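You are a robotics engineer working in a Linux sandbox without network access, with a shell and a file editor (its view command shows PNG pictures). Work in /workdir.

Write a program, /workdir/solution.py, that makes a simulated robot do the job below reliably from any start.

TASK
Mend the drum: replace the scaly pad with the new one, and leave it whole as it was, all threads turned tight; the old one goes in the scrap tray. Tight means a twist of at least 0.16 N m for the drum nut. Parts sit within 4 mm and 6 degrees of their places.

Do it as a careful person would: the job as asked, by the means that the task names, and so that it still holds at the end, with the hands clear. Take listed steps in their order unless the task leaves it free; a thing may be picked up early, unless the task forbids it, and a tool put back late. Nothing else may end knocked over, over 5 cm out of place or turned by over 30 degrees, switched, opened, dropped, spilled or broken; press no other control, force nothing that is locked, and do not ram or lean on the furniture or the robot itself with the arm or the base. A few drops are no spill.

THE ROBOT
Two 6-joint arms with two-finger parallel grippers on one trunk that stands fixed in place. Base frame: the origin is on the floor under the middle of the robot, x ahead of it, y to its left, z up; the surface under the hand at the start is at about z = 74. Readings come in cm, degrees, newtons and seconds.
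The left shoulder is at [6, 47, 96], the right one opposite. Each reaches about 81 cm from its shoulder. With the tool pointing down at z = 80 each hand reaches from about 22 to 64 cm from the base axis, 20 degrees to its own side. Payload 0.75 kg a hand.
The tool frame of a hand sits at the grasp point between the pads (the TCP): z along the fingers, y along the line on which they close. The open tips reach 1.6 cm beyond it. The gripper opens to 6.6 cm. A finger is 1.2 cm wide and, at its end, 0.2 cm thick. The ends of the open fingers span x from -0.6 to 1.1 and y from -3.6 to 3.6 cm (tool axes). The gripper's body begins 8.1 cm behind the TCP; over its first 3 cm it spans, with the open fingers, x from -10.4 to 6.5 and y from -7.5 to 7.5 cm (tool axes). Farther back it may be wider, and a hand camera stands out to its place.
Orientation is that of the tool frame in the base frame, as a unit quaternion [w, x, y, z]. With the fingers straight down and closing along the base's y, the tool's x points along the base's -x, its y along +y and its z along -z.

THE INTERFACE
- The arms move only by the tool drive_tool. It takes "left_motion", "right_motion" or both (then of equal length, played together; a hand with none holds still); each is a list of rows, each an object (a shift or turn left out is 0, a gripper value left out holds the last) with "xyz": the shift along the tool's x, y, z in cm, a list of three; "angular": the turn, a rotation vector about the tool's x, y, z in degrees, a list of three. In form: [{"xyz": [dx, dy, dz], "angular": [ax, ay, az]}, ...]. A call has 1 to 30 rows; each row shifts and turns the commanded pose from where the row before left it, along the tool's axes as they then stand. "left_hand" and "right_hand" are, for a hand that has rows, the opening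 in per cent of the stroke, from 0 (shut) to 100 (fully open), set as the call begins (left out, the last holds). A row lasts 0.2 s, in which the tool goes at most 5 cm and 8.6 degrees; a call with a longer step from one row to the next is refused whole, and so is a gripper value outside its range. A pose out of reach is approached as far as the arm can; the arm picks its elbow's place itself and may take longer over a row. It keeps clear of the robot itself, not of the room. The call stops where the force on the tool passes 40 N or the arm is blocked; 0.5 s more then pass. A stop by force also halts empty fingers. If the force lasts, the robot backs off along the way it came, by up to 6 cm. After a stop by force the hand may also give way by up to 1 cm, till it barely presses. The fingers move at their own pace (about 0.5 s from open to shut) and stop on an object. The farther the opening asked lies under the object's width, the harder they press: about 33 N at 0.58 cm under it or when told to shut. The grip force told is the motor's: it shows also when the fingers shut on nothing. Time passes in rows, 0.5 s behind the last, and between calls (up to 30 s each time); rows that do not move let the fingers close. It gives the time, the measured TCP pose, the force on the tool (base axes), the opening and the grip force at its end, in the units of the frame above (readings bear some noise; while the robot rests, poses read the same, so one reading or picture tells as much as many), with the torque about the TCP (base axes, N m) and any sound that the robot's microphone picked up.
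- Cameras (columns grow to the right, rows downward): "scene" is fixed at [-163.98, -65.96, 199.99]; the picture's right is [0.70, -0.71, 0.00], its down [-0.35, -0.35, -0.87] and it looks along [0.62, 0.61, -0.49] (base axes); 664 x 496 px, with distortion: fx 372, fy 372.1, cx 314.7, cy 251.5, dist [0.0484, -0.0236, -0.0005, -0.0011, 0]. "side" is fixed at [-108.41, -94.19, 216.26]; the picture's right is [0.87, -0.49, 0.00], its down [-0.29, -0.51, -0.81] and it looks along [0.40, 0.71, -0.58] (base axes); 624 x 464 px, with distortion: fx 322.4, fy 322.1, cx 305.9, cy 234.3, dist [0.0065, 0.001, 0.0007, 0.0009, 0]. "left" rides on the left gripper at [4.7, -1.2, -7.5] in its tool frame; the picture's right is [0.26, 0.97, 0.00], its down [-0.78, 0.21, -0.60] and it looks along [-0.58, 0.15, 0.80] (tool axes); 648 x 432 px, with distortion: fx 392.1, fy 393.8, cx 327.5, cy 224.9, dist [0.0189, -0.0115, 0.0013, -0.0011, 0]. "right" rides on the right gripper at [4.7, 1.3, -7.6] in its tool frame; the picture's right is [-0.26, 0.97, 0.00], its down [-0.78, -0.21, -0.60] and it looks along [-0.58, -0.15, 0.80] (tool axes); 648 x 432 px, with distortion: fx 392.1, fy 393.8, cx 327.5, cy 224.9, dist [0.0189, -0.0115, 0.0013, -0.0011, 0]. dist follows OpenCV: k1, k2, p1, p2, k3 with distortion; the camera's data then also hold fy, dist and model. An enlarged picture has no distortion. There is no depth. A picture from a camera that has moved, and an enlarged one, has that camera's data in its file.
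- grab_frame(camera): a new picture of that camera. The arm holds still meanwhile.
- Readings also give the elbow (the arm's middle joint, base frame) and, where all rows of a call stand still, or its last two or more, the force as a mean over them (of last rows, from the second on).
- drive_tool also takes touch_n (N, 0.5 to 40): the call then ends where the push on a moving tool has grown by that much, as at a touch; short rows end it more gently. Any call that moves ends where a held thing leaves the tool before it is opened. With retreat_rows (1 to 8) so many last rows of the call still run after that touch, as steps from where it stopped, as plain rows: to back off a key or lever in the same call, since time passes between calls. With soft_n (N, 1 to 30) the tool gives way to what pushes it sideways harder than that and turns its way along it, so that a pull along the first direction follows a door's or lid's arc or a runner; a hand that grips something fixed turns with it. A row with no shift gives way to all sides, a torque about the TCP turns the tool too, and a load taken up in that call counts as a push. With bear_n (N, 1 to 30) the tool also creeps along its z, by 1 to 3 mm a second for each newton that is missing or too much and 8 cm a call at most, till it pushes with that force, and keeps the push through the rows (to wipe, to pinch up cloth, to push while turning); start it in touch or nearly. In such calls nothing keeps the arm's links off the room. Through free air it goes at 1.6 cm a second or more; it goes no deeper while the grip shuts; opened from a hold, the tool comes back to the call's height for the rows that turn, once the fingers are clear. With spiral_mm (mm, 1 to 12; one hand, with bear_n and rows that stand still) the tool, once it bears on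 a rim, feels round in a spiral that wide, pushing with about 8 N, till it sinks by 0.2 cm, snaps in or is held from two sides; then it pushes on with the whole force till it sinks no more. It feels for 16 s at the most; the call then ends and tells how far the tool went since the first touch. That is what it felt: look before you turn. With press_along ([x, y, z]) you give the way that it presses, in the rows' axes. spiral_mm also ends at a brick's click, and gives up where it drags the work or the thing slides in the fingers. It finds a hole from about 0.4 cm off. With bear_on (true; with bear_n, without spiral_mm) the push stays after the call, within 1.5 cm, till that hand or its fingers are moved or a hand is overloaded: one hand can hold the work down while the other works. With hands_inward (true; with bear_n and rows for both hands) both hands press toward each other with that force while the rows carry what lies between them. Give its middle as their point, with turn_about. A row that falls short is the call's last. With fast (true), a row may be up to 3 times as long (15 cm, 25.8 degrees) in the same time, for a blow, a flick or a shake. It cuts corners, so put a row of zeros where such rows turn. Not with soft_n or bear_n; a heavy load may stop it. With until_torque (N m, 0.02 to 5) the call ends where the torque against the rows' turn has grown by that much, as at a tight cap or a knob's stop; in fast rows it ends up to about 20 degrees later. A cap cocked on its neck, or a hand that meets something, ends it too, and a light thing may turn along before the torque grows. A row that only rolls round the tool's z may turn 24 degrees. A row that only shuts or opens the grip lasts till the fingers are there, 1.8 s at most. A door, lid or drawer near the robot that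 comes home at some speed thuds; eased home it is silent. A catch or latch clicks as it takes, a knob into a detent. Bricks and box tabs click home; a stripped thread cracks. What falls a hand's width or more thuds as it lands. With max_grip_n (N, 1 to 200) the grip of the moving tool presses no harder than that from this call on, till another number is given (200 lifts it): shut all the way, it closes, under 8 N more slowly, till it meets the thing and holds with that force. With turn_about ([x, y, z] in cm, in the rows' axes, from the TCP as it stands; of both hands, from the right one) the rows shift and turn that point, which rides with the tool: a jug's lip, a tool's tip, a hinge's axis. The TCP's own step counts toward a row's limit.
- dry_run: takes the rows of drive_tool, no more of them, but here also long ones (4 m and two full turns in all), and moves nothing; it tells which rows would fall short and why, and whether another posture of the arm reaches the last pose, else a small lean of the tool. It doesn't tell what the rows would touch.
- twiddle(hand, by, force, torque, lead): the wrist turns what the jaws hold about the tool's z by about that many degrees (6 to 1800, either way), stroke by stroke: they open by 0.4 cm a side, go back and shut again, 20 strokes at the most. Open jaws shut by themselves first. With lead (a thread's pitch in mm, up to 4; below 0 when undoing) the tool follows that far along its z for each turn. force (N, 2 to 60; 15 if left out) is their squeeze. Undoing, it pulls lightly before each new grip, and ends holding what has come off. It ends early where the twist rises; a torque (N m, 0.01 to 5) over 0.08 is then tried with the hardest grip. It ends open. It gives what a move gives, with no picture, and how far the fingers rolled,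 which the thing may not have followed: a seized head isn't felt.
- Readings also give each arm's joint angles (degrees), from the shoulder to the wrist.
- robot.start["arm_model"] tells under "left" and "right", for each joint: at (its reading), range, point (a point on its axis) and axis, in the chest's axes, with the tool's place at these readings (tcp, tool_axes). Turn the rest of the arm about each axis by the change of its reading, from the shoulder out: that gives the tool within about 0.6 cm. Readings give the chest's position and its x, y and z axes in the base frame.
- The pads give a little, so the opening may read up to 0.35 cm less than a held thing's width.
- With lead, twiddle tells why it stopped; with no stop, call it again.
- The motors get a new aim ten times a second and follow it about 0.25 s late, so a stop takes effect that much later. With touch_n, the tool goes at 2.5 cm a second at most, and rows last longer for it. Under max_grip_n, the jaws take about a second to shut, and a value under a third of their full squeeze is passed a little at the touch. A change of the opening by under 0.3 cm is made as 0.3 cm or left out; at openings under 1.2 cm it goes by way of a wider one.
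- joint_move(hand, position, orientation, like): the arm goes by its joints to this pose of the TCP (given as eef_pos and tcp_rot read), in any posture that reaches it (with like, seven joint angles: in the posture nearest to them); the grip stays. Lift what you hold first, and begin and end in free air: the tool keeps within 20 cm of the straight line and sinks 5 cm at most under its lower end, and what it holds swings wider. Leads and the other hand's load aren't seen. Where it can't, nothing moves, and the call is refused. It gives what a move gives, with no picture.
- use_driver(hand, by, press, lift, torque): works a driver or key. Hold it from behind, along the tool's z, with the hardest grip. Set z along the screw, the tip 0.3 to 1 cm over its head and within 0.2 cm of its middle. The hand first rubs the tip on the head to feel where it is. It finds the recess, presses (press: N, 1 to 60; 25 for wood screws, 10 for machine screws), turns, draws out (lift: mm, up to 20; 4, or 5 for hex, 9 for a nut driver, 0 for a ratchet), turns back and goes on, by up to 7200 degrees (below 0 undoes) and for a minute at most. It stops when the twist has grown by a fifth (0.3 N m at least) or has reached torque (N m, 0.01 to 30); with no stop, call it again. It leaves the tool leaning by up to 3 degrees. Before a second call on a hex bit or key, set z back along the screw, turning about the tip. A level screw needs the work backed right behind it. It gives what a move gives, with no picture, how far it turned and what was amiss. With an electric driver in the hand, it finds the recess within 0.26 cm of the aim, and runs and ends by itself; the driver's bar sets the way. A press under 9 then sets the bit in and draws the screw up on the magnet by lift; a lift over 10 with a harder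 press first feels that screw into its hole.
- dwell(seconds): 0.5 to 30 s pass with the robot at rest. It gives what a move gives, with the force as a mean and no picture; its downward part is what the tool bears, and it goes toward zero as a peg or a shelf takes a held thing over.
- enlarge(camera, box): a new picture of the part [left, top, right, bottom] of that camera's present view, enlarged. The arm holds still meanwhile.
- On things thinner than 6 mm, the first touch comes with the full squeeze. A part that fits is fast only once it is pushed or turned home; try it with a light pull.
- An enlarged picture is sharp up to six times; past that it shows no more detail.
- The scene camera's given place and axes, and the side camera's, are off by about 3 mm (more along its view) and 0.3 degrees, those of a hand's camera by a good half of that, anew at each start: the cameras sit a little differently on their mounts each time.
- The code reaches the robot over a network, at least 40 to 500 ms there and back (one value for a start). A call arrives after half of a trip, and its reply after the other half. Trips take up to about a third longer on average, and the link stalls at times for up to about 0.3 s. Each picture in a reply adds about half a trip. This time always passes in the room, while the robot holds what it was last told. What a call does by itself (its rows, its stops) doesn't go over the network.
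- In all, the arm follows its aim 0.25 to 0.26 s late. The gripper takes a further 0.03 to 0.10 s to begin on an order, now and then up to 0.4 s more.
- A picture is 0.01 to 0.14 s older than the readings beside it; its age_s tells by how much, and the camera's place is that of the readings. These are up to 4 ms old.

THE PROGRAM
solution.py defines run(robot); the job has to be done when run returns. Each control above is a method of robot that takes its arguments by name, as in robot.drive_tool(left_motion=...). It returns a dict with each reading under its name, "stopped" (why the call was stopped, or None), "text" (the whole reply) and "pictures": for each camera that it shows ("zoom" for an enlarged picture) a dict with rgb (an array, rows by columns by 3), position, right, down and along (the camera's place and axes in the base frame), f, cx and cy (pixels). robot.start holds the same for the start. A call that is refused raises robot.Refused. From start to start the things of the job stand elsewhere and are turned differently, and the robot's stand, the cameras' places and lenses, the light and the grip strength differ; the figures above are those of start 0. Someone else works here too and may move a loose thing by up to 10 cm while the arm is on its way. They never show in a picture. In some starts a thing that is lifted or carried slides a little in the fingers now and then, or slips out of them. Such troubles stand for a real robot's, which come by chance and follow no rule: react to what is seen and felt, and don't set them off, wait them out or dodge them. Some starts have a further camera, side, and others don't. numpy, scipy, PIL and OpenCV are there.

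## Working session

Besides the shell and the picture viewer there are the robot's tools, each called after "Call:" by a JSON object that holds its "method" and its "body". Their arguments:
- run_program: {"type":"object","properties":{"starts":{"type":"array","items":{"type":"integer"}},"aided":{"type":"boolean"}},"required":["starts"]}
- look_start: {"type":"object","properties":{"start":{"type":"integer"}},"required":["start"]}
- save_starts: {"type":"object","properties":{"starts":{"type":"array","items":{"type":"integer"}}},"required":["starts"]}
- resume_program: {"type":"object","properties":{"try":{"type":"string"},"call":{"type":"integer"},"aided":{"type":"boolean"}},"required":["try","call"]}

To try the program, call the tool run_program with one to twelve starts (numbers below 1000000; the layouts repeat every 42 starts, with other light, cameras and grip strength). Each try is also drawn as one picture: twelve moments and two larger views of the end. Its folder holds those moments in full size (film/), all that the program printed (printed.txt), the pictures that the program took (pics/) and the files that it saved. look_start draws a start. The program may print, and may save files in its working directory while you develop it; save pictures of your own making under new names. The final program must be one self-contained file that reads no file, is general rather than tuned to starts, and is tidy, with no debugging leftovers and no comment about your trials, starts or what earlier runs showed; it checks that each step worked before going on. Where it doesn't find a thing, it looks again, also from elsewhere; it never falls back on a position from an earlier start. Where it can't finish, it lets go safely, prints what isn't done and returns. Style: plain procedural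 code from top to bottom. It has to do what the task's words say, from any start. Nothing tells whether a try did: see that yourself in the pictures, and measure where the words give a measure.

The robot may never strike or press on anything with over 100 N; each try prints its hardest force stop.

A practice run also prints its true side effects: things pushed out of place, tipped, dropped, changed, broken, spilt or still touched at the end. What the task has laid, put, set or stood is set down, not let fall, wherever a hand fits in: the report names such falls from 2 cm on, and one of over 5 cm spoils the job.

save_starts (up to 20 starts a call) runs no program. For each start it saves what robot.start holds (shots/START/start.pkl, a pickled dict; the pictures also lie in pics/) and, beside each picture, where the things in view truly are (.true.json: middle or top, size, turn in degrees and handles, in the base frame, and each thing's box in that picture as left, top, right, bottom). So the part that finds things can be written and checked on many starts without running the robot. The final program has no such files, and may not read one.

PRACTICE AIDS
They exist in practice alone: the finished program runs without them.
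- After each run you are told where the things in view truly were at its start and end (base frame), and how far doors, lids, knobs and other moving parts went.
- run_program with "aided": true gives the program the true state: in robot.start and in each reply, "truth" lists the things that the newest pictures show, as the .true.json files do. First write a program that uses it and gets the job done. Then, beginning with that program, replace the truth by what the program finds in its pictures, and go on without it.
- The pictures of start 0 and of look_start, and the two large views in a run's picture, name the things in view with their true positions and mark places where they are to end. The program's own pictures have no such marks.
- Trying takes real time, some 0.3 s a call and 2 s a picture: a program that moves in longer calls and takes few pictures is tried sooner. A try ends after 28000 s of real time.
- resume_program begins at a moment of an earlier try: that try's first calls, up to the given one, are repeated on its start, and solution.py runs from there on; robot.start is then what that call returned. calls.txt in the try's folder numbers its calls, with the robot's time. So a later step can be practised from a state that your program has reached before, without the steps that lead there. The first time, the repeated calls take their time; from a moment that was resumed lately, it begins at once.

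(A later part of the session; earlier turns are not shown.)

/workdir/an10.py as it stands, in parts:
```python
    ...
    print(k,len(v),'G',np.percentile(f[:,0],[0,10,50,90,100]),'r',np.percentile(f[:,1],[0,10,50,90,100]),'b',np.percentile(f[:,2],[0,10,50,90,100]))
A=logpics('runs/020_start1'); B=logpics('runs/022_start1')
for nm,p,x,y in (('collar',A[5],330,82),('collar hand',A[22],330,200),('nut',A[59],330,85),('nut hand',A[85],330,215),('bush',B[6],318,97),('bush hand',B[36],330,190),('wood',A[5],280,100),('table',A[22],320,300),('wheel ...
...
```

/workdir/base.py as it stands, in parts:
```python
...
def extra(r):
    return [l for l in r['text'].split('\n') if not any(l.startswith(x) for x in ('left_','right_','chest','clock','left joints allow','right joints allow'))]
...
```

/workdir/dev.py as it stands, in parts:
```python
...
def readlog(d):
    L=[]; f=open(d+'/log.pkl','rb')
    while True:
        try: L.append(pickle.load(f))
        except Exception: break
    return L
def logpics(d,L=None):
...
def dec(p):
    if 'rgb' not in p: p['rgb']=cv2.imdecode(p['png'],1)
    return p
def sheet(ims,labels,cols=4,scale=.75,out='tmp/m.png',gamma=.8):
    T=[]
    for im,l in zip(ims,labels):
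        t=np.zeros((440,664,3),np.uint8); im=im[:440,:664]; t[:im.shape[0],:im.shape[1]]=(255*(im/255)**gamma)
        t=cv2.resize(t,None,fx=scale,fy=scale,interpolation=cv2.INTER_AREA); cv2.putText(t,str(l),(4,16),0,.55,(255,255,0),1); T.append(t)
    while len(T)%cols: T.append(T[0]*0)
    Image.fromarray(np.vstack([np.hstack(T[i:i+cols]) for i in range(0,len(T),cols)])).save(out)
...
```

```bash
cd /workdir && cat vis0.py common1.py ctl1.py dev.py show.py
```

```text
def camR(p):
    M=np.stack([p['right'],p['down'],p['along']],1); u,s,v=np.linalg.svd(M); return u@v
def projc(p,Q):
    x=Q[...,0]/Q[...,2]; y=Q[...,1]/Q[...,2]
    if p.get('dist') is not None:
        k1,k2,p1,p2,k3=p['dist']; r2=x*x+y*y; g=1+k1*r2+k2*r2*r2+k3*r2**3
        x,y=x*g+2*p1*x*y+p2*(r2+2*x*x), y*g+p1*(r2+2*y*y)+2*p2*x*y
    return np.stack([p['f']*x+p['cx'],p.get('fy',p['f'])*y+p['cy']],-1)
def proj(p,P): return projc(p,(np.asarray(P)-p['position'])@camR(p))
def hidden(P,C,solids):
    D=C-P; out=np.zeros(len(P),bool)
    for (r,z0,z1) in solids:
        r-=.03; z0+=.02; z1-=.02
        a=(D[:,:2]**2).sum(1); b=(P[:,:2]*D[:,:2]).sum(1); c=(P[:,:2]**2).sum(1)-r*r
        disc=b*b-a*c; s=np.sqrt(np.maximum(disc,0)); t0=(-b-s)/a; t1=(-b+s)/a
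        u0=(z0-P[:,2])/D[:,2]; u1=(z1-P[:,2])/D[:,2]
        lo=np.maximum(np.maximum(t0,np.minimum(u0,u1)),0); hi=np.minimum(np.minimum(t1,np.maximum(u0,u1)),1)
        out|=(disc>0)&(lo<hi)
    return out
G0=dict(rw=6.8,zw=89.8,tw=.4,rh=.79,dh=2.6,rb=.85,zb=95.8,rhub=1.2,rc=1.1,rn=1.47,rbt=.85)
def model(g,C):
    P=[];T=[];lab=[]
    def ring(c,r,z,n,l,side=0):
        a=np.linspace(0,2*np.pi,n,endpoint=False); e=np.stack([np.cos(a),np.sin(a),0*a],1)
        p=e*r+[c[0],c[1],z]; P.append(p); T.append(np.stack([-np.sin(a),np.cos(a),0*a],1)); lab.extend([l]*n)
        S.append(np.ones(n,bool) if side==0 else side*((C-p)*e).sum(1)>0)
    def sil(r,z0,z1,n,l):
        d=np.hypot(*C[:2]); a0=np.arctan2(C[1],C[0]); da=np.arccos(min(1,r/d))
        for s in (-1,1):
            z=np.linspace(z0,z1,n); P.append(np.stack([0*z+r*np.cos(a0+s*da),0*z+r*np.sin(a0+s*da),z],1)); T.append(np.tile([0,0,1.],(n,1))); lab.extend([l]*n); S.append(np.ones(n,bool)*(d>2*r))
    S=[]
    ring([0,0],g['rw'],g['zw'],120,'far',-1); ring([0,0],g['rw'],g['zw']-g['tw'],120,'near',1)
    for k in range(6):
        a=np.radians(60*k+g.get('ph',30)); ring([g['dh']*np.cos(a),g['dh']*np.sin(a)],g['rh'],g['zw'],16,'hole')
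    sil(g['rb'],94.4,95.6,8,'bush'); ring([0,0],g['rbt'],g['zb'],24,'btop',-1)
    sil(g['rc'],91.6,92.2,4,'col'); sil(g['rn'],92.7,93.5,5,'nut')
    return np.vstack(P),np.vstack(T),np.array(lab),np.concatenate(S)
def solids(g): return [(g['rw'],g['zw']-g['tw'],g['zw']),(1.2,g['zw'],91.4),(1.1,91.4,92.4),(1.5,92.4,93.8),(.85,94,95.9)]
def search(img,uv,nrm,w):
    s=np.arange(-w-2,w+2.01,.5); tan=nrm[:,::-1]*[1,-1]; prof=0
    for o in (-1.5,0,1.5):
        X=uv[:,None,:]+s[None,:,None]*nrm[:,None,:]+o*tan[:,None,:]
        prof=prof+cv2.remap(img,X[...,0].astype(np.float32),X[...,1].astype(np.float32),cv2.INTER_LINEAR,borderMode=cv2.BORDER_REPLICATE)/3
    g=np.linalg.norm(gaussian_filter1d(prof,1.6,axis=1,order=1),axis=2)*2
    gw=g*np.exp(-.5*(s/(w*.8))**2); gw[:,:3]=0; gw[:,-3:]=0
    k=gw.argmax(1); i=np.arange(len(k)); a,b,c=g[i,k-1],g[i,k],g[i,k+1]
    off=np.clip(.5*(a-c)/np.minimum(a-2*b+c,-1e-9),-1,1)
    return s[k]+.5*off,b
def campose(p,x,c):
    R=Rot.from_rotvec(x[3:],degrees=True).as_matrix()
    piv=np.array([0,0,93.])
    return R@camR(p), R@(p['position']-c-piv)+piv+x[:3]
def measure(p,x,c,g,w,fm):
    R,C=campose(p,x,c); P,T,lab,S=model(g,C)
    uv=projc(p,(P-C)@R); t=projc(p,(P+.01*T-C)@R)-uv; t/=np.linalg.norm(t,axis=1)[:,None]; n=t[:,::-1]*[1,-1]
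    H,W=p['rgb'].shape[:2]
    ok=S&~hidden(P,C,solids(g))&(uv[:,0]>3)&(uv[:,0]<W-4)&(uv[:,1]>3)&(uv[:,1]<H-4)
    if fm is not None: ok[ok]&=~fm[uv[ok,1].astype(int),uv[ok,0].astype(int)]
    d,st=search(p['rgb'].astype(np.float32),uv,n,w)
    ok&=st>1.2
    return np.where(ok)[0],(uv+d[:,None]*n)[ok],n[ok],lab[ok]
def resid(p,x,c,g,m):
    R,C=campose(p,x,c); P=model(g,C)[0][m[0]]
    return ((projc(p,(P-C)@R)-m[1])*m[2]).sum(1)

def fitwheel(p,c):
    fm=cv2.dilate((cv2.blur(p['rgb'].max(2),(9,9))<45).astype(np.uint8),np.ones((9,9),np.uint8))>0
    fm[:, 230:440]=False; fm[:85]=False
    x=np.zeros(6)
    for w in (25,18,12,8,6,4,3):
        m=measure(p,x,c,G0,w,fm)
        x=least_squares(lambda x:np.r_[resid(p,x,c,G0,m),x[:3]*1,x[3:]*.3],x,loss='soft_l1',f_scale=w/5).x
    return x,np.median(abs(resid(p,x,c,G0,m)))
def setup(rb, c0=None):
    global robot, c, E, piv
    robot = Log(rb)
    T = {t['name']: t for t in robot.r['truth']}
    c = np.array(c0 if c0 is not None else T['drum cage']['centre']) * [1, 1, 0]
    E = {'left': (np.eye(3), np.zeros(3)), 'right': (np.eye(3), np.zeros(3))}
    piv = c + [0, 0, 93]
def true(h):
    p, R = pose(robot.r, h); return E[h][0] @ (p - piv) + piv + E[h][1], E[h][0] @ R
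def go(h, p, R, n=1, step=3, gain=.7, **k):
    p = E[h][0].T @ (np.array(p, float) - piv - E[h][1]) + piv; R = E[h][0].T @ R
    for i in range(n):
        p0, R0 = pose(robot.r, h)
        if i and np.linalg.norm(p - p0) < .08: break
        rows = rows_between(p0, R0, p if i == 0 else p0 + gain * (p - p0), R, step)
        while rows:
            r = robot.drive_tool(**{h + '_motion': rows[:30]}, **k); rows = rows[30:]
        if r['stopped'] or [l for l in extra(r) if 'so far' not in l]: print(robot.n, extra(r))
        if r['stopped']: break
    print(robot.n, h, true(h)[0], 'err', pose(robot.r, h)[0] - p, i, robot.r[h + '_ft_force'], robot.r[h + '_opening'], robot.r[h + '_grip_force'])
def rel(h, d, n=1, **k):
    R = pose(robot.r, h)[1]
    r = robot.drive_tool(**{h + '_motion': [{'xyz': (R.T @ np.array(d, float) / n).tolist()}] * n}, **k)
    print(robot.n, 'rel', h, true(h)[0], r[h + '_ft_force'], r[h + '_opening'], extra(r))
def tr(r, *names):
    print('   ', [(t['name'], t['centre'], t['tilt'], t['yaw']) for t in r['truth'] if t['name'] in names])
def grip(h, pc, **k):
    r = robot.drive_tool(**{h + '_motion': [{}] * 3, h + '_hand': pc}, **k); print(robot.n, 'grip', r[h + '_opening'], r[h + '_grip_force'], true(h)[0], extra(r))
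def zoom(h, P, w=80):
    import math
    p0, R0 = pose(robot.r, h); s = robot.start['pictures'][h]; ps, Rs = pose(robot.start, h); M = R0 @ Rs.T
    p = dict(s, position=p0 + M @ (s['position'] - ps), right=M @ s['right'], down=M @ s['down'], along=M @ s['along'])
    u, v = proj(p, E[h][0].T @ (np.array(P, float) - piv - E[h][1]) + piv)
    u = np.clip(u, w * 1.5, 647 - w * 1.5); v = np.clip(v, w, 431 - w)
    return robot.enlarge(camera=h, box=[int(u - w * 1.5), int(v - w), int(u + w * 1.5), int(v + w)])
def calib(h):
    x, e = fitwheel(robot.grab_frame(camera=h)['pictures'][h], c); print('fit', h, x, e)
    E[h] = Rot.from_rotvec(x[3:], degrees=True).as_matrix(), x[:3]
def ev(a): return np.array([np.cos(np.radians(a)), np.sin(np.radians(a)), 0])
Z = np.array([0, 0, 1.])
BAND = np.array([.3, .7, .5, .15, .05, .3])
LAG = {'left': np.zeros(6), 'right': np.zeros(6)}
def joints(h):
    M = robot.start['arm_model'][h]; q = np.array(robot.r[h + '_joint angles'], float); p, R = pose(robot.r, h)
    J, p0, R0 = jac(M, q)
    W = np.r_[[100] * 3, [1400] * 3]
    A = np.vstack([J * W[:, None], np.eye(6) * 1600]); b = np.r_[np.r_[p - p0, np.radians(rv(R @ R0.T))] * W, np.zeros(6)]
    q[IDX] += np.degrees(np.linalg.lstsq(A, b, rcond=None)[0]); return q
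def toread(h, p, R):
    return E[h][0].T @ (np.array(p, float) - piv - E[h][1]) + piv, E[h][0].T @ R
def fine(h, p, R, tol=.05, ztol=.1, n=14, quiet=False, **k):
    M = robot.start['arm_model'][h]; p, R = toread(h, p, R); log = []
    for i in range(n + 1):
        p0, R0 = pose(robot.r, h); e = p - p0; er = rv(R @ R0.T)
        log.append('%.2f/%.2f' % (np.hypot(*e[:2]), e[2]))
        if (np.hypot(*e[:2]) < tol and abs(e[2]) < ztol and np.linalg.norm(er) < 1.3) or i == n: break
        q = joints(h); J = jac(M, q)[0]; J = J * np.r_[[np.pi / 180] * 3, 1, 1, 1][:, None]
        W = np.r_[1 / .02, 1 / .02, 1 / .05, [1 / .6] * 3]
        best = None
        for mask in range(16):
            use = [j for j in range(6) if j in (3, 4) or mask >> (0, 1, 2, 0, 0, 3)[j] & 1]
            A = np.vstack([J[:, use] * W[:, None], np.eye(len(use)) * .3]); b = np.r_[np.r_[e, er] * W, np.zeros(len(use))]
            x = np.linalg.lstsq(A, b, rcond=None)[0]; cost = ((A @ x - b) ** 2).sum() + .7 * len(use)
            if best is None or cost < best[0]: dq = np.zeros(6); dq[use] = x; best = cost, dq
        dq = best[1]
        u = np.where(dq != 0, dq * .9 + np.sign(dq) * BAND * .9 - LAG[h], -.3 * LAG[h])
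        t = J @ u; m = int(max(1, np.ceil(np.linalg.norm(t[:3]) / .6), np.ceil(np.linalg.norm(t[3:]) / 3)))
        r = robot.drive_tool(**{h + '_motion': [{'xyz': (R0.T @ t[:3] / m).tolist(), 'angular': (R0.T @ t[3:] / m).tolist()}] * m + [{}]}, **k)
        d = (joints(h) - q)[IDX]
        LAG[h] = np.where(abs(d) > .15, BAND * np.sign(d), np.clip(LAG[h] + u - d, -BAND, BAND * 1.))
        LAG[h] = np.where((dq != 0) & (abs(d) < .1) & (abs(dq) > .1), LAG[h] - np.sign(dq) * BAND * .25, LAG[h])
        if r['stopped'] or [l for l in extra(r) if 'so far' not in l]: print(robot.n, extra(r)); break
    if not quiet: print(robot.n, 'fine', h, true(h)[0], ' '.join(log), er)
def roll(h, a, dz=0, per=24, **k):
    n = int(np.ceil(abs(a) / per))
    return robot.drive_tool(**{h + '_motion': [{'xyz': [0, 0, -dz / n], 'angular': [0, 0, a / n]}] * n}, **k)
def tz(h): return (pose(robot.r, h)[1].T @ robot.r[h + '_wrist_torque'])[2]
def restore():
    E['right'] = Rot.from_rotvec([.55, .51, 1.68], degrees=True).as_matrix(), np.array([0.03, 0.26, -0.38])
    E['left'] = Rot.from_rotvec([-1.68, .93, .95], degrees=True).as_matrix(), np.array([-0.17, -0.18, 0.3])
    robot.start['pictures']['left'] = robot.grab_frame(camera='left')['pictures']['left']
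    robot.start['pictures']['right'] = robot.grab_frame(camera='right')['pictures']['right']
    if 'arm_model' not in robot.start: robot.start['arm_model'] = pickle.load(open('/workdir/shots/1/start.pkl', 'rb'))['arm_model']
def thing(name, cam):
    r = robot.grab_frame(camera=cam); return {t['name']: t for t in r['truth']}[name]
def jstep(h, u, **k):
    M = robot.start['arm_model'][h]; q = joints(h); J = jac(M, q)[0] * np.r_[[np.pi / 180] * 3, 1, 1, 1][:, None]; t = J @ u; R0 = pose(robot.r, h)[1]
    r = robot.drive_tool(**{h + '_motion': [{'xyz': (R0.T @ t[:3]).tolist(), 'angular': (R0.T @ t[3:]).tolist()}]}, **k)
    d = (joints(h) - q)[IDX]
    LAG[h] = np.where(abs(d) > .15, BAND * np.sign(d), np.clip(LAG[h] + u - d, -BAND, BAND * 1.)); return d
def dive(h, depth, step=.4, over=2.4):
    M = robot.start['arm_model'][h]; s = -np.sign(jac(M, joints(h))[0][2, 1]); p0 = true(h)[0]; u = np.zeros(6); u[1] = s * step * np.sign(depth); slack = 0; log = []
    while (p0[2] - true(h)[0][2]) * np.sign(depth) < abs(depth) and slack < over:
        d = jstep(h, u); slack += step - abs(d[1]); log.append('%.2f' % (true(h)[0][2] - p0[2]))
    ok = slack < over
    if not ok: jstep(h, -u / step * (slack - 1.4)); LAG[h][1] = BAND[1] * np.sign(u[1])
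    print(robot.n, 'dive', ok, true(h)[0] - p0, ' '.join(log), robot.r[h + '_ft_force'][2]); return ok
def dive(h, depth, step=.3, over=.9):
    M = robot.start['arm_model'][h]; s = -np.sign(jac(M, joints(h))[0][2, 1]); p0 = true(h)[0]; u = np.zeros(6); u[1] = s * step * np.sign(depth); slack = -1.8; log = []
    while (p0[2] - true(h)[0][2]) * np.sign(depth) < abs(depth) and slack < over:
        d = jstep(h, u)[1] * np.sign(u[1]); slack += step - d; log.append('%.2f' % (true(h)[0][2] - p0[2]))
        if d > .15: slack = max(slack, 0)
    ok = slack < over
    print(robot.n, 'dive', ok, true(h)[0] - p0, ' '.join(log), robot.r[h + '_ft_force'][2]); return ok
def undive(h, z):
    M = robot.start['arm_model'][h]; s = np.sign(jac(M, joints(h))[0][2, 1]); u = np.zeros(6); u[1] = s
    jstep(h, 1.3 * u)
    for i in range(12):
        if true(h)[0][2] > z - .15: break
        jstep(h, .4 * u)
def push(h):
    r = robot.r; J = jac(robot.start['arm_model'][h], r[h + '_joint angles'])[0][:, 1]
    return J @ np.r_[r[h + '_ft_force'], np.array(r[h + '_wrist_torque']) * 100] / J[2]
def dive(h, depth, step=.3, lim=4):
    M = robot.start['arm_model'][h]; s = -np.sign(jac(M, joints(h))[0][2, 1]); p0 = true(h)[0]; u = np.zeros(6); u[1] = s * step; log = []
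    for i in range(25):
        if p0[2] - true(h)[0][2] > depth or push(h) > lim: break
        jstep(h, u); log.append('%.2f/%.0f' % (true(h)[0][2] - p0[2], push(h)))
    ok = p0[2] - true(h)[0][2] > depth
    print(robot.n, 'dive', ok, true(h)[0] - p0, ' '.join(log[-7:])); return ok
import json, numpy as np, cv2
from PIL import Image
from scipy.spatial.transform import Rotation as Rot
np.set_printoptions(precision=2, suppress=True, linewidth=200)
def loadpic(path):
    d=json.load(open(path.replace('.png','.json')))
    for k in ('position','right','down','along','dist'):
        if k in d: d[k]=np.array(d[k],float)
    d['rgb']=np.array(Image.open(path).convert('RGB'))
    return d
def camR(p):
    M=np.stack([p['right'],p['down'],p['along']],1); u,s,v=np.linalg.svd(M); return u@v
def projc(p,Q):
    x=Q[...,0]/Q[...,2]; y=Q[...,1]/Q[...,2]
    if p.get('dist') is not None:
        k1,k2,p1,p2,k3=p['dist']; r2=x*x+y*y; g=1+k1*r2+k2*r2*r2+k3*r2**3
        x,y=x*g+2*p1*x*y+p2*(r2+2*x*x), y*g+p1*(r2+2*y*y)+2*p2*x*y
    return np.stack([p['f']*x+p['cx'],p.get('fy',p['f'])*y+p['cy']],-1)
def proj(p,P): return projc(p,(np.asarray(P)-p['position'])@camR(p))
def circ(c,r,z,n=90):
    a=np.linspace(0,2*np.pi,n,endpoint=False); return np.stack([c[0]+r*np.cos(a),c[1]+r*np.sin(a),0*a+z],1)
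def draw(im,uv,col=(0,255,0),s=1):
    for u,v in uv:
        if abs(u)<1e4 and abs(v)<1e4: cv2.circle(im,(int(round((u+.5)*s-.5)),int(round((v+.5)*s-.5))),1,col,-1)
import pickle
def readlog(d):
    L=[]; f=open(d+'/log.pkl','rb')
    while True:
        try: L.append(pickle.load(f))
        except Exception: break
    return L
def logpics(d,L=None):
    out={}; last=None
    for n,name,k,r in (L or readlog(d)):
        if 'left_eef_pos' in r: last=r
        for c,p in r.get('pictures',{}).items():
            if n==0 and c not in ('left','right'): continue
            p=dict(p); p['png']=p.pop('rgb'); p['cam']=k.get('camera',c); p['reading']=last; p['truth']=r.get('truth'); p['n']=n; p['zoom']=c=='zoom'
            out[n if n else c]=p
    return out
def dec(p):
    if 'rgb' not in p: p['rgb']=cv2.imdecode(p['png'],1)
    return p
def sheet(ims,labels,cols=4,scale=.75,out='tmp/m.png',gamma=.8):
    T=[]
    for im,l in zip(ims,labels):
        t=np.zeros((440,664,3),np.uint8); im=im[:440,:664]; t[:im.shape[0],:im.shape[1]]=(255*(im/255)**gamma)
        t=cv2.resize(t,None,fx=scale,fy=scale,interpolation=cv2.INTER_AREA); cv2.putText(t,str(l),(4,16),0,.55,(255,255,0),1); T.append(t)
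    while len(T)%cols: T.append(T[0]*0)
    Image.fromarray(np.vstack([np.hstack(T[i:i+cols]) for i in range(0,len(T),cols)])).save(out)
def plot(x,y,col=None,w=500,h=200,yl=None,title='',line=True):
    im=np.full((h,w,3),255,np.uint8); x=np.array(x,float); y=np.array(y,float)
    lo,hi=yl or (y.min()-1e-6,y.max()+1e-6); X=((x-x.min())/(np.ptp(x)+1e-9)*(w-50)+40).astype(int); f=lambda y:(h-10-(np.array(y)-lo)/(hi-lo)*(h-20)).astype(int); Y=f(y)
    st=10**np.floor(np.log10((hi-lo)/2)); st*=5 if (hi-lo)/st>12 else 2 if (hi-lo)/st>7 else 1
    for t in np.arange(np.ceil(lo/st)*st,hi,st): cv2.line(im,(35,int(f(t))),(w,int(f(t))),(225,225,225)); cv2.putText(im,'%.3g'%round(t,6),(0,int(f(t))+4),0,.35,(0,0,0))
    if line: cv2.polylines(im,[np.stack([X,Y],1).astype(np.int32)],False,(190,190,190))
    for i in range(len(x)): cv2.circle(im,(int(X[i]),int(Y[i])),2,(0,0,0) if col is None else col[i],-1)
    cv2.putText(im,title+' x %.3g..%.3g'%(x.min(),x.max()),(50,10),0,.4,(0,120,0)); return im
import sys
from dev import *
P=logpics(sys.argv[1]); cols=int(sys.argv[2]); sc=float(sys.argv[3])
ks=[k for k in P if isinstance(k,int)]
if len(sys.argv)>4:
    sel=[]
    for a in sys.argv[4:]:
        if '-' in a: lo,hi=map(int,a.split('-')); sel+=[k for k in ks if lo<=k<=hi]
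        else: sel.append(int(a))
    ks=sel
sheet([dec(P[k])['rgb'] for k in ks],[f"{k} {P[k]['cam']}" for k in ks],cols,sc); print(ks)
```

```bash
cd /workdir && cat an8.py top.py exp1.py; python3 -c "
import pickle
s=pickle.load(open('shots/1/start.pkl','rb'))
print(s.keys()); print(s['text']); print(s['arm_model']); print({k:(v if k!='rgb' else v.shape) for k,v in s['pictures']['right'].items()})
"; cat shots/1/pics/*right*.true.json | head -c 3000; nproc
```

```text
from dev import *
from base import pose
from scipy.optimize import least_squares
from scipy.ndimage import gaussian_filter1d
exec(open('vis0.py').read())
pics=[]
for s in range(40):
    st=pickle.load(open(f'shots/{s}/start.pkl','rb'))
    for h in ('left','right'):
        p=st['pictures'][h]; P,R=pose(st,h); pics.append((h,p,R.T@(p['position']-P),R.T@camR(p)))
def ray(p,uv):
    K=np.array([[p['f'],0,p['cx']],[0,p['fy'],p['cy']],[0,0,1]]); return np.c_[cv2.undistortPoints(np.array(uv,float)[:,None],K,np.array(p['dist']))[:,0],np.ones(len(uv))]
h,p,C,R=pics[1]; C=np.array([4.7,1.25,-7.55])
for y,uv in ((-3.3,[(195,168),(212,200),(168,431)]),(3.3,[(458,100),(460,130),(615,431)])):
    d=ray(p,uv)@R.T; print(C+d*((y-C[1])/d[:,1])[:,None])
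for z,uv in ((1.6,[(190,168),(458,100)]),):
    d=ray(p,uv)@R.T; print(C+d*((z-C[2])/d[:,2])[:,None])
# outer edge by two views (mirror)
d1=ray(p,[(190,168),(0,267)])@R.T; d2=ray(p,[(458,100),(647,110)])@R.T*[1,-1,1]; C2=C*[1,-1,1]
n1=np.cross(*d1); n2=np.cross(*d2)
for z in (1.6,0,-2): print(np.linalg.solve([n1,n2,[0,0,1]],[n1@C,n2@C2,z]))
d1=ray(p,[(212,200),(168,431)])@R.T; d2=ray(p,[(460,130),(615,431)])@R.T*[1,-1,1]
n1=np.cross(*d1); n2=np.cross(*d2)
for z in (1.6,0,-2): print(np.linalg.solve([n1,n2,[0,0,1]],[n1@C,n2@C2,z]))
print('---')
def bp(uv,z):
    d=ray(p,uv)@R.T; return C+d*((np.array(z)-C[2])/d[:,2])[:,None]
F=np.array([bp([(90,219),(194,168),(212,200),(193,300)],[0,1.55,1.55,-1]),bp([(620,108),(458,100),(460,130),(520,246)],[0,1.55,1.55,-1])])
def pts(F):
    P=[];T=[]
    for f in F:
        for a,b,n in zip(f[:-1],f[1:],(12,6,12)):
            t=np.linspace(.2,.8,n) if n==6 else np.linspace(.12,.88,n); P.append(a+t[:,None]*(b-a)); T.append(np.tile(b-a,(n,1)))
    return np.vstack(P),np.vstack(T)
def meas(i,F,x,w):
    h,p,_,R=pics[i]; m=[1,1 if h=='right' else -1,1]; P,T=pts(F); P=P*m; T=T*m; Cc=C*m+x
    uv=projc(p,(P-Cc)@R); t=projc(p,(P+.01*T-Cc)@R)-uv; t/=np.linalg.norm(t,axis=1)[:,None]; n=t[:,::-1]*[1,-1]
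    d,st=search(np.sqrt(p['rgb'].astype(np.float32))*16,uv,n,w); return uv+d[:,None]*n,n,st
def res(i,F,x,M):
    h,p,_,R=pics[i]; m=[1,1 if h=='right' else -1,1]; return ((projc(p,(pts(F)[0]*m-C*m-x)@R)-M[0])*M[1]).sum(1)
X=np.zeros((80,3))
for it in range(3):
    Ms=[]
    for i in range(80):
        x=np.zeros(3)
        for w in (16,10,5,3):
            M=meas(i,F,x,w); x=least_squares(lambda x:np.r_[res(i,F,x,M),x*2],x,loss='soft_l1',f_scale=w/6).x
        X[i]=x; Ms.append(M)
    mir=np.array([[1,-1,1],[1,1,1]]*40); X-=(X*mir).mean(0)*mir
    F0=F.copy()
    F=least_squares(lambda f:np.r_[np.concatenate([res(i,f.reshape(2,4,3),X[i],Ms[i]) for i in range(80)]),((f.reshape(2,4,3)-F0)*[3,3,300]).ravel()],F.ravel(),loss='soft_l1',f_scale=.5).x.reshape(2,4,3)
    e=np.array([np.median(abs(res(i,F,X[i],Ms[i]))) for i in range(80)]); print(np.median(e),e.max())
print(np.round(F,3).tolist())
G=np.array([q[2] for q in pics])
for k,h in enumerate(('left','right')):
    print(h,X[k::2].mean(0),X[k::2].std(0),abs(X[k::2]).max(0),[np.corrcoef(X[k::2,j],G[k::2,j])[0,1].round(2) for j in range(3)])
print(X[2:4],G[2:4]); print(np.round(np.cov((X*mir).T),4)*100)
import sys
from dev import *
def top(p,z,x0=-10,x1=100,y0=-90,y1=90,s=3):
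    X,Y=np.meshgrid(np.arange(x1,x0,-1/s),np.arange(y1,y0,-1/s),indexing='ij')
    P=np.stack([X,Y,0*X+z],-1); Q=(P-p['position'])@camR(p); uv=projc(p,Q).astype(np.float32)
    uv[Q[...,2]<1]=-9
    im=cv2.remap(p['rgb'],uv[...,0],uv[...,1],cv2.INTER_CUBIC)
    im=(255*(im/255)**.7).astype(np.uint8)
    for x in range(0,x1,20):
        for y in range(-80,81,20):
            cv2.circle(im,(int((y1-y)*s),int((x1-x)*s)),2,(255,255,0) if y or x else (255,0,0),-1)
    return im
if __name__=='__main__':
    R=[]
    for s in sys.argv[1:]:
        R.append(np.hstack([top(loadpic(f'shots/{s}/pics/000_{c}.png'),74) for c in ('scene','side')]))
    Image.fromarray(np.vstack(R)).save('tmp/m.png')
def pick(h, P, R, pc):
    go(h, [P[0], P[1], 99], R); go(h, P + 6 * Z, R, **{h + '_hand': pc}); robot.grab_frame(camera=h); fine(h, P + 2.5 * Z, R, .1, .3, quiet=True); fine(h, P, R, .1, .15); grip(h, 0, max_grip_n=200); robot.grab_frame(camera=h)
    go(h, P + 6 * Z, R); go(h, [P[0], P[1], 101], R); robot.grab_frame(camera=h)
def run(rb):
    setup(rb, [36.5, -6, 0]); restore(); h = 'right'; R = rz(53) @ ry(3) @ DOWN; name = 'axle bush'
    go(h, c + 101 * Z, R)
    pick(h, np.array([23.6, -20.8, 77.3]), R, 50); go(h, c + 101 * Z, R); fine(h, c + 100 * Z, R, quiet=True); robot.grab_frame(camera=h)
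    fine(h, c + 98.4 * Z, R, quiet=True); robot.grab_frame(camera=h); t = thing(name, 'left'); G = true(h)[0] + c - t['centre']; print(t, G); zoom('left', c + 96 * Z, 50)
    for o in [(.2, 0), (-.2, 0), (0, .2), (0, -.2), (.1, 0), (-.1, 0), (0, .1), (0, -.1), (0, 0)]:
        fine(h, G + [o[0], o[1], 95.6 + .95 + .35], R, .04, .15, quiet=True); print(o, end=' '); dive(h, .8); tr(robot.grab_frame(camera='left'), name, 'drum cage')
        if o != (0, 0): undive(h, G[2] + 97)
    u = np.array([0, .4, 0, 0, 0, 0])
    for k in range(14):
        jstep(h, u); print('%.2f %.1f' % (true(h)[0][2], push(h)), [l for l in extra(robot.r) if 'so far' not in l], end=''); tr(robot.grab_frame(camera='left'), name)
        if push(h) > 28: break
    undive(h, 0); grip(h, 50); fine(h, c + 99 * Z, R, .2, .5, n=2); tr(robot.grab_frame(camera=h), name, 'drum cage')
dict_keys(['stopped', 'text', 'clock', 'left_eef_pos', 'left_tcp_rot', 'left_ft_force', 'left_wrist_torque', 'left_opening', 'left_grip_force', 'left_joint angles', 'left_elbow', 'right_eef_pos', 'right_tcp_rot', 'right_ft_force', 'right_wrist_torque', 'right_opening', 'right_grip_force', 'right_joint angles', 'right_elbow', 'chest position', 'chest axes', 'pictures', 'arm_model'])
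clock: 0.0
left_eef_pos: [27.89, 7.91, 108.27]
left_tcp_rot: [-0.005, 0.002, 1.0, 0.01]
left_ft_force: [0.4, -0.1, -0.2]
left_wrist_torque: [0.0, 0.01, -0.03]
left_opening: 6.6
left_grip_force: 0.1
left_joint angles: [60.8, 20.1, 0.0, 58.2, 0.0, 103.0, 60.5]
left_elbow: [13.7, 33.08, 122.11]
right_eef_pos: [31.13, -16.76, 112.24]
right_tcp_rot: [-0.007, -0.004, 1.0, -0.008]
right_ft_force: [-0.9, -0.5, 0.0]
right_wrist_torque: [0.01, 0.01, -0.02]
right_opening: 6.6
right_grip_force: 0.1
right_joint angles: [50.2, 9.3, 0.0, 66.1, 0.0, 105.8, 49.8]
right_elbow: [12.9, -38.79, 124.71]
chest position: [0.01, 0.01, 96.01]
chest axes: [[1.0, 0.0004, 0.0], [-0.0004, 1.0, 0.0], [0.0, 0.0, 1.0]]
{'left': {'at': [60.77, 20.07, 0.0, 58.21, 0.01, 103.0, 60.51], 'range': [[-175.0, 175.0], [-104.0, 70.0], [0.0, 0.0], [2.0, 178.0], [-175.0, 175.0], [-105.0, 126.0], [-175.0, 175.0]], 'point': [[6.0, 47.0, -4.81], [6.0, 47.0, 0.0], [6.0, 47.0, 0.0], [13.76, 33.14, 26.14], [23.32, 16.05, 30.2], [28.1, 7.5, 32.23], [27.99, 7.71, 21.76]], 'axis': [[0.0, 0.0, -1.0], [0.8727, 0.4883, 0.0], [0.0, 0.0, 0.0], [0.8727, 0.4883, 0.0], [-0.4781, 0.8545, -0.2032], [0.8727, 0.4883, -0.0002], [0.011, -0.0193, 0.9998]], 'slides': [False, False, False, False, False, False, False], 'tcp': [27.89, 7.89, 12.26], 'tool_axes': [[-0.9999, 0.0037, 0.0103], [0.0039, 0.9998, 0.0193], [-0.0102, 0.0193, -0.9998]]}, 'right': {'at': [50.23, 9.25, 0.0, 66.14, 0.04, 105.84, 49.84], 'range': [[-175.0, 175.0], [-104.0, 70.0], [0.0, 0.0], [2.0, 178.0], [-175.0, 175.0], [-105.0, 126.0], [-175.0, 175.0]], 'point': [[6.0, -47.0, -4.8], [6.0, -47.0, 0.0], [6.0, -47.0, 0.0], [12.85, -38.78, 28.65], [25.23, -23.9, 33.7], [31.42, -16.46, 36.22], [31.27, -16.63, 25.75]], 'axis': [[0.0, 0.0, 1.0], [-0.7686, 0.6397, 0.0], [0.0, 0.0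, 0.0], [-0.7686, 0.6397, 0.0], [0.619, 0.7438, 0.2523], [-0.7687, 0.6396, 0.0007], [-0.0143, -0.0161, -0.9998]], 'slides': [False, False, False, False, False, False, False], 'tcp': [31.14, -16.78, 16.25], 'tool_axes': [[-0.9999, -0.0061, 0.0136], [-0.0063, 0.9999, -0.016], [-0.0135, -0.0161, -0.9998]]}}
{'position': array([ 26.46, -15.44, 119.8 ]), 'right': array([ 0.2495,  0.9682, -0.0191]), 'down': array([ 0.7847, -0.1905,  0.5898]), 'along': array([ 0.5675, -0.1622, -0.8073]), 'f': 392.1, 'cx': 327.5, 'cy': 224.9, 'fy': 393.8, 'dist': array([ 0.0189, -0.0115,  0.0013, -0.0011,  0.    ]), 'model': 'radial', 'age_s': 0.114, 'rgb': (432, 648, 3)}
{"time_s": 0.0, "things": [{"name": "new pad", "centre": [35.4, 11.8, 81.2], "size": [12.4, 12.4, 12.0], "yaw": -90.0, "tilt": 0, "foot_top_z": [75.2, 87.2], "box": [587, -2, 663, 72]}, {"name": "end wheel", "centre": [36.5, -6.0, 90.0], "size": [13.3, 13.3, 2.8], "yaw": -90.0, "tilt": 0, "foot_top_z": [88.6, 91.4], "box": [397, -2, 595, 158]}, {"name": "thrust collar", "centre": [36.5, -6.0, 91.9], "size": [2.2, 2.2, 1.0], "yaw": -90.0, "tilt": 0, "foot_top_z": [91.4, 92.4], "box": [484, 61, 504, 84]}, {"name": "drum nut", "centre": [36.5, -6.0, 93.1], "size": [3.0, 3.0, 1.4], "yaw": -90.0, "tilt": 0, "foot_top_z": [92.4, 93.8], "box": [484, 59, 538, 98]}, {"name": "axle bush", "centre": [36.5, -6.0, 95.0], "size": [1.7, 1.7, 1.9], "yaw": -90.0, "tilt": 0, "foot_top_z": [94.0, 95.9], "box": [501, 75, 541, 100]}, {"name": "scaly pad", "centre": [36.5, -6.0, 83.4], "size": [12.4, 12.4, 12.0], "yaw": -90.0, "tilt": 0, "foot_top_z": [77.4, 89.4], "box": [387, -2, 539, 98]}, {"name": "scrap", "top": [36.0, -32.5, 75.6], "size": [18.4, 17.4], "yaw": -90.0}, {"name": "drum cage", "centre": [36.5, -6.0, 85.5], "size": [13.6, 13.6, 20.2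], "yaw": -90.0, "tilt": 0, "foot_top_z": [75.4, 95.6], "box": [380, -2, 536, 88]}, {"name": "drum kit board", "centre": [32.0, -6.0, 75.5], "size": [76.0, 32.0, 3.0], "yaw": -90.0, "tilt": 0, "foot_top_z": [74.0, 77.0], "box": [48, -3, 663, 186]}, {"name": "scrap tray", "centre": [36.0, -32.5, 76.9], "size": [19.0, 18.0, 3.5], "yaw": -90.0, "tilt": 0, "foot_top_z": [75.2, 78.7], "box": [65, -3, 303, 183]}]}2
```

View /workdir/start0/pics/000_right.png

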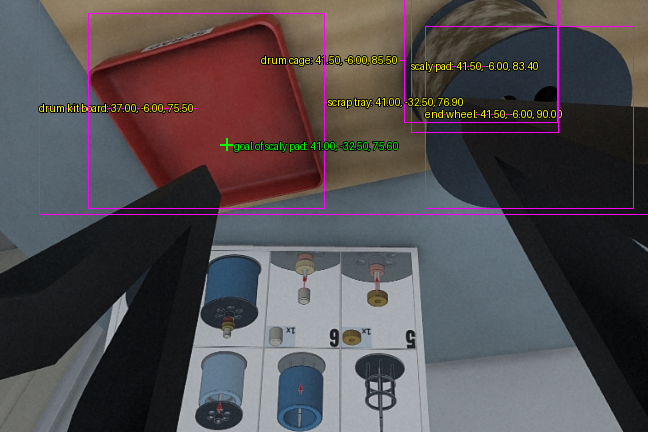

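View /workdir/start0/pics/000_scene.png

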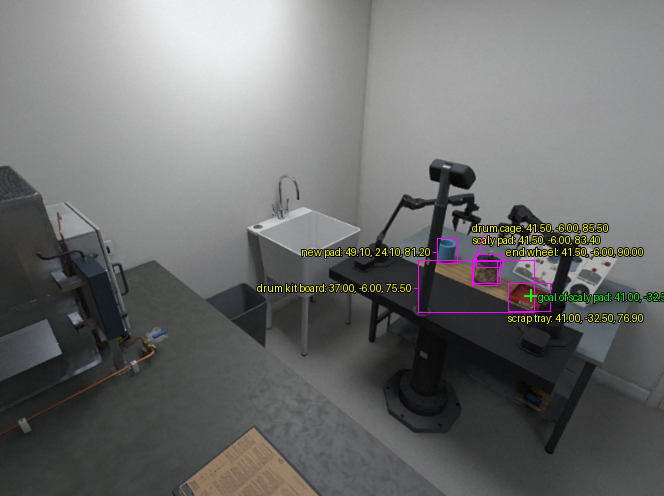

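```bash
cd /workdir && for r in 012 013 014 015 016 017 018 019 020 021 022; do python3 - <<EOF
from dev import *
P=logpics('runs/${r}_start1'); print('$r',[(k,P[k]['cam'][0]+('z' if P[k]['zoom'] else '')) for k in P if isinstance(k,int)][:60])
EOF
done; python3 show.py runs/012_start1 5 0.5
```

```text
012 [(1, 'l'), (2, 'r'), (4, 'lz'), (6, 'r'), (7, 'lz'), (16, 'r'), (26, 'r'), (28, 'r'), (29, 'lz'), (38, 'r'), (41, 'r'), (42, 'lz'), (52, 'r'), (54, 'l'), (56, 'l'), (58, 'l'), (60, 'l'), (61, 'r'), (63, 'lz'), (66, 'l'), (67, 'sz')]
013 [(1, 'l'), (2, 'r'), (9, 'r'), (12, 'r'), (16, 'r'), (18, 'r'), (21, 'r'), (24, 'r'), (26, 'r'), (28, 'l'), (30, 'l'), (32, 'l'), (34, 'l'), (36, 'l'), (38, 'l'), (40, 'l'), (41, 'r')]
014 [(1, 'l'), (2, 'r'), (4, 'lz'), (10, 'r'), (15, 'r'), (19, 'r'), (21, 'r'), (23, 'r'), (25, 'l'), (32, 'l'), (34, 'l'), (35, 'r'), (37, 'l'), (41, 'r'), (42, 'l'), (45, 'r'), (46, 'l')]
015 [(1, 'l'), (2, 'r'), (11, 'l'), (15, 'l'), (16, 'r'), (19, 'l'), (20, 'r'), (23, 'l'), (24, 'r'), (27, 'l'), (28, 'r'), (33, 'l'), (40, 'l'), (44, 'l'), (45, 'r'), (48, 'l'), (49, 'r'), (52, 'l'), (53, 'r'), (56, 'l'), (57, 'r'), (63, 'l')]
016 [(1, 'l'), (2, 'r'), (13, 'l'), (15, 'l'), (18, 'r'), (21, 'r'), (24, 'r'), (27, 'r'), (30, 'r'), (32, 'r'), (36, 'r'), (38, 'r'), (41, 'r'), (43, 'r'), (45, 'r')]
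017 [(1, 'l'), (2, 'r'), (7, 'r'), (10, 'r'), (11, 'l'), (14, 'r'), (20, 'r'), (25, 'l'), (26, 'r'), (27, 'lz'), (48, 'l'), (68, 'l'), (94, 'l'), (114, 'l'), (132, 'l'), (146, 'l'), (167, 'l'), (194, 'l'), (219, 'l')]
018 [(1, 'l'), (2, 'r'), (5, 'l'), (15, 'l'), (35, 'l'), (63, 'l'), (90, 'l'), (109, 'l'), (125, 'l'), (143, 'l'), (164, 'l'), (195, 'l')]
019 [(1, 'l'), (2, 'r'), (19, 'l'), (24, 'r'), (27, 'r'), (47, 'r'), (50, 'r'), (63, 'r'), (77, 'r'), (78, 'l')]
020 [(1, 'l'), (2, 'r'), (5, 'r'), (12, 'r'), (15, 'r'), (22, 'r'), (25, 'r'), (26, 'l'), (27, 'lz'), (38, 'l'), (51, 'l'), (56, 'r'), (59, 'r'), (66, 'r'), (69, 'r'), (85, 'r'), (87, 'r'), (88, 'l'), (89, 'lz'), (105, 'l'), (118, 'l'), (120, 'r'), (121, 'lz')]
021 [(1, 'l'), (2, 'r'), (18, 'l'), (35, 'l'), (49, 'l'), (66, 'l'), (80, 'l'), (97, 'l'), (125, 'l'), (130, 'r')]
022 [(1, 'l'), (2, 'r'), (6, 'r'), (11, 'r'), (14, 'r'), (30, 'r'), (36, 'r'), (37, 'l'), (38, 'lz'), (54, 'l'), (76, 'l'), (101, 'l'), (126, 'l'), (141, 'l'), (153, 'l'), (170, 'l'), (189, 'l'), (204, 'l'), (206, 'l'), (208, 'l'), (210, 'l'), (212, 'l'), (214, 'l'), (216, 'l'), (218, 'l'), (220, 'l'), (222, 'l'), (224, 'l'), (226, 'l'), (228, 'l'), (230, 'l'), (232, 'l'), (237, 'r')]
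[1, 2, 4, 6, 7, 16, 26, 28, 29, 38, 41, 42, 52, 54, 56, 58, 60, 61, 63, 66, 67]
```

```bash
cd /workdir && python3 - <<'EOF'
from dev import *
sel=[('012',[2,6,16,26,38,52,61]),('013',[9,16,21,26]),('014',[21,35,45,46]),('016',[13,21,38,45]),('017',[7,14,20]),('020',[5,15,25,59,66,87]),('022',[6,14,36,237])]
I=[];L=[]
for r,ks in sel:
    P=logpics(f'runs/{r}_start1')
    for k in ks: I.append(dec(P[k])['rgb']); L.append(f'{r}:{k}')
sheet(I,L,5,.55)
EOF
```

```text
(no output)
```

View /workdir/tmp/m.png

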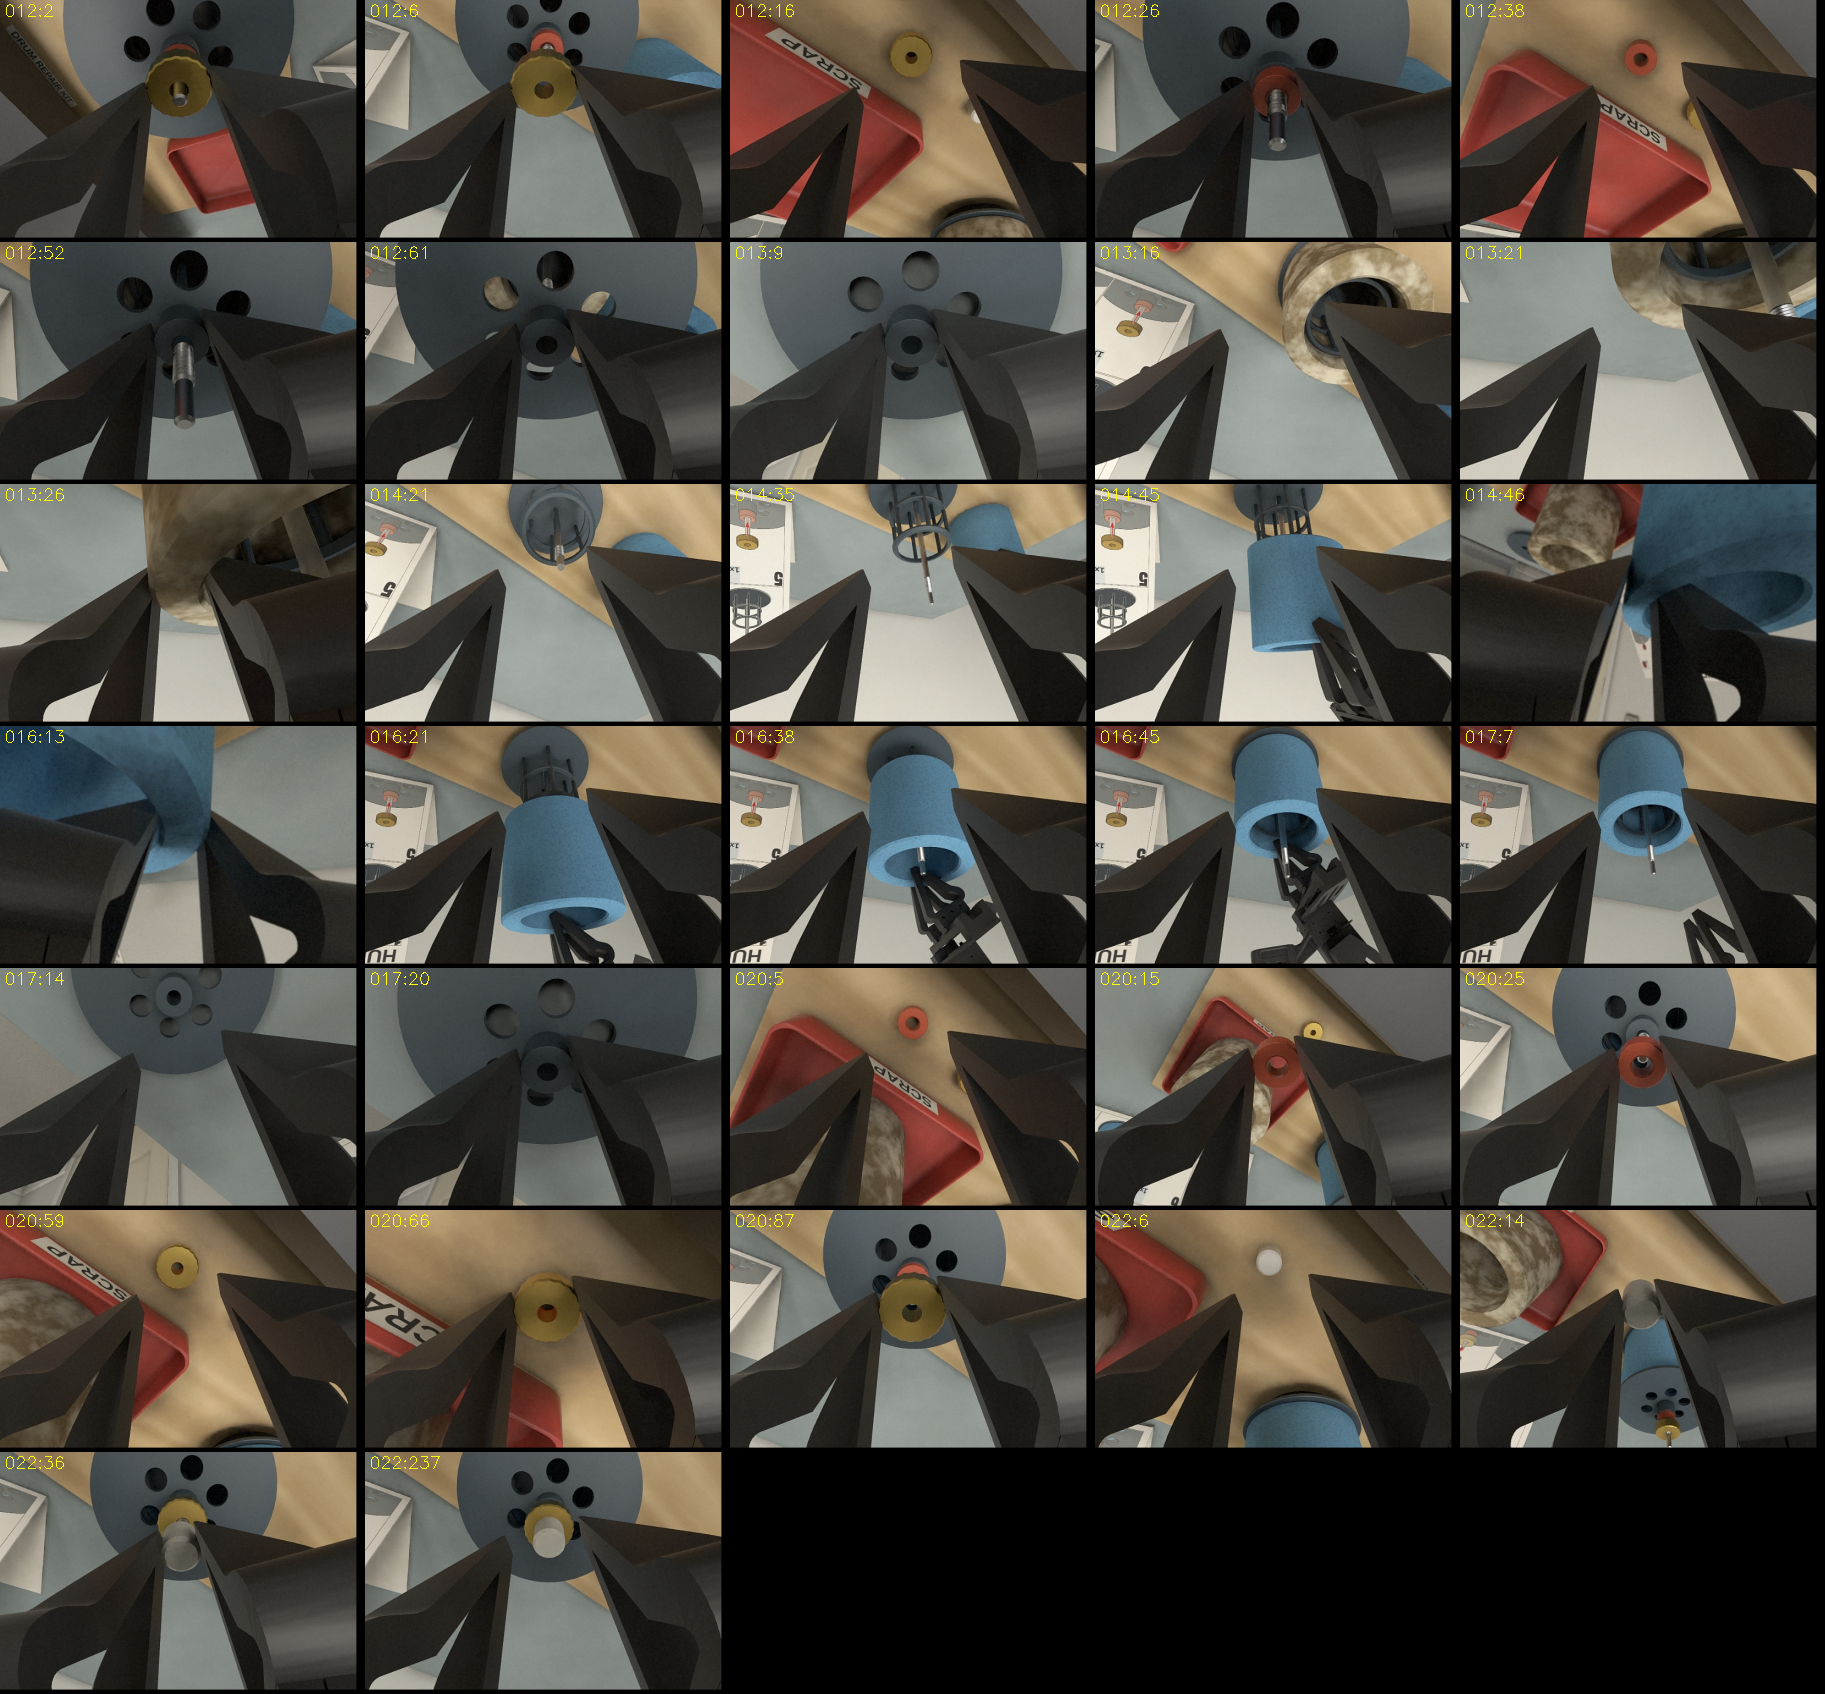

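```bash
cd /workdir && python3 - <<'EOF'
from dev import *
from base import extra
import glob,re,collections
C=collections.OrderedDict()
for d in sorted(glob.glob('runs/*')):
    try: L=readlog(d)
    except Exception as e: continue
    for n,name,k,r in L:
        if 'text' not in r or name in('start','grab_frame','enlarge'): continue
        for l in extra(r):
            key=re.sub(r'[-\d.]+','#',l)[:110]
            C.setdefault((name,key,re.sub(r'[-\d.]+','#',str(r.get('stopped')))[:60]),[0,l[:330],d,n])[0]+=1
for k,v in C.items(): print(k[0],'|',k[2],'|',v)
L=readlog('runs/022_start1'); print([ (n,name,list(r.keys())) for n,name,k,r in L[2:4]])
EOF
```

```text
Traceback (most recent call last):
  File "<stdin>", line 8, in <module>
ValueError: too many values to unpack (expected 4)
```

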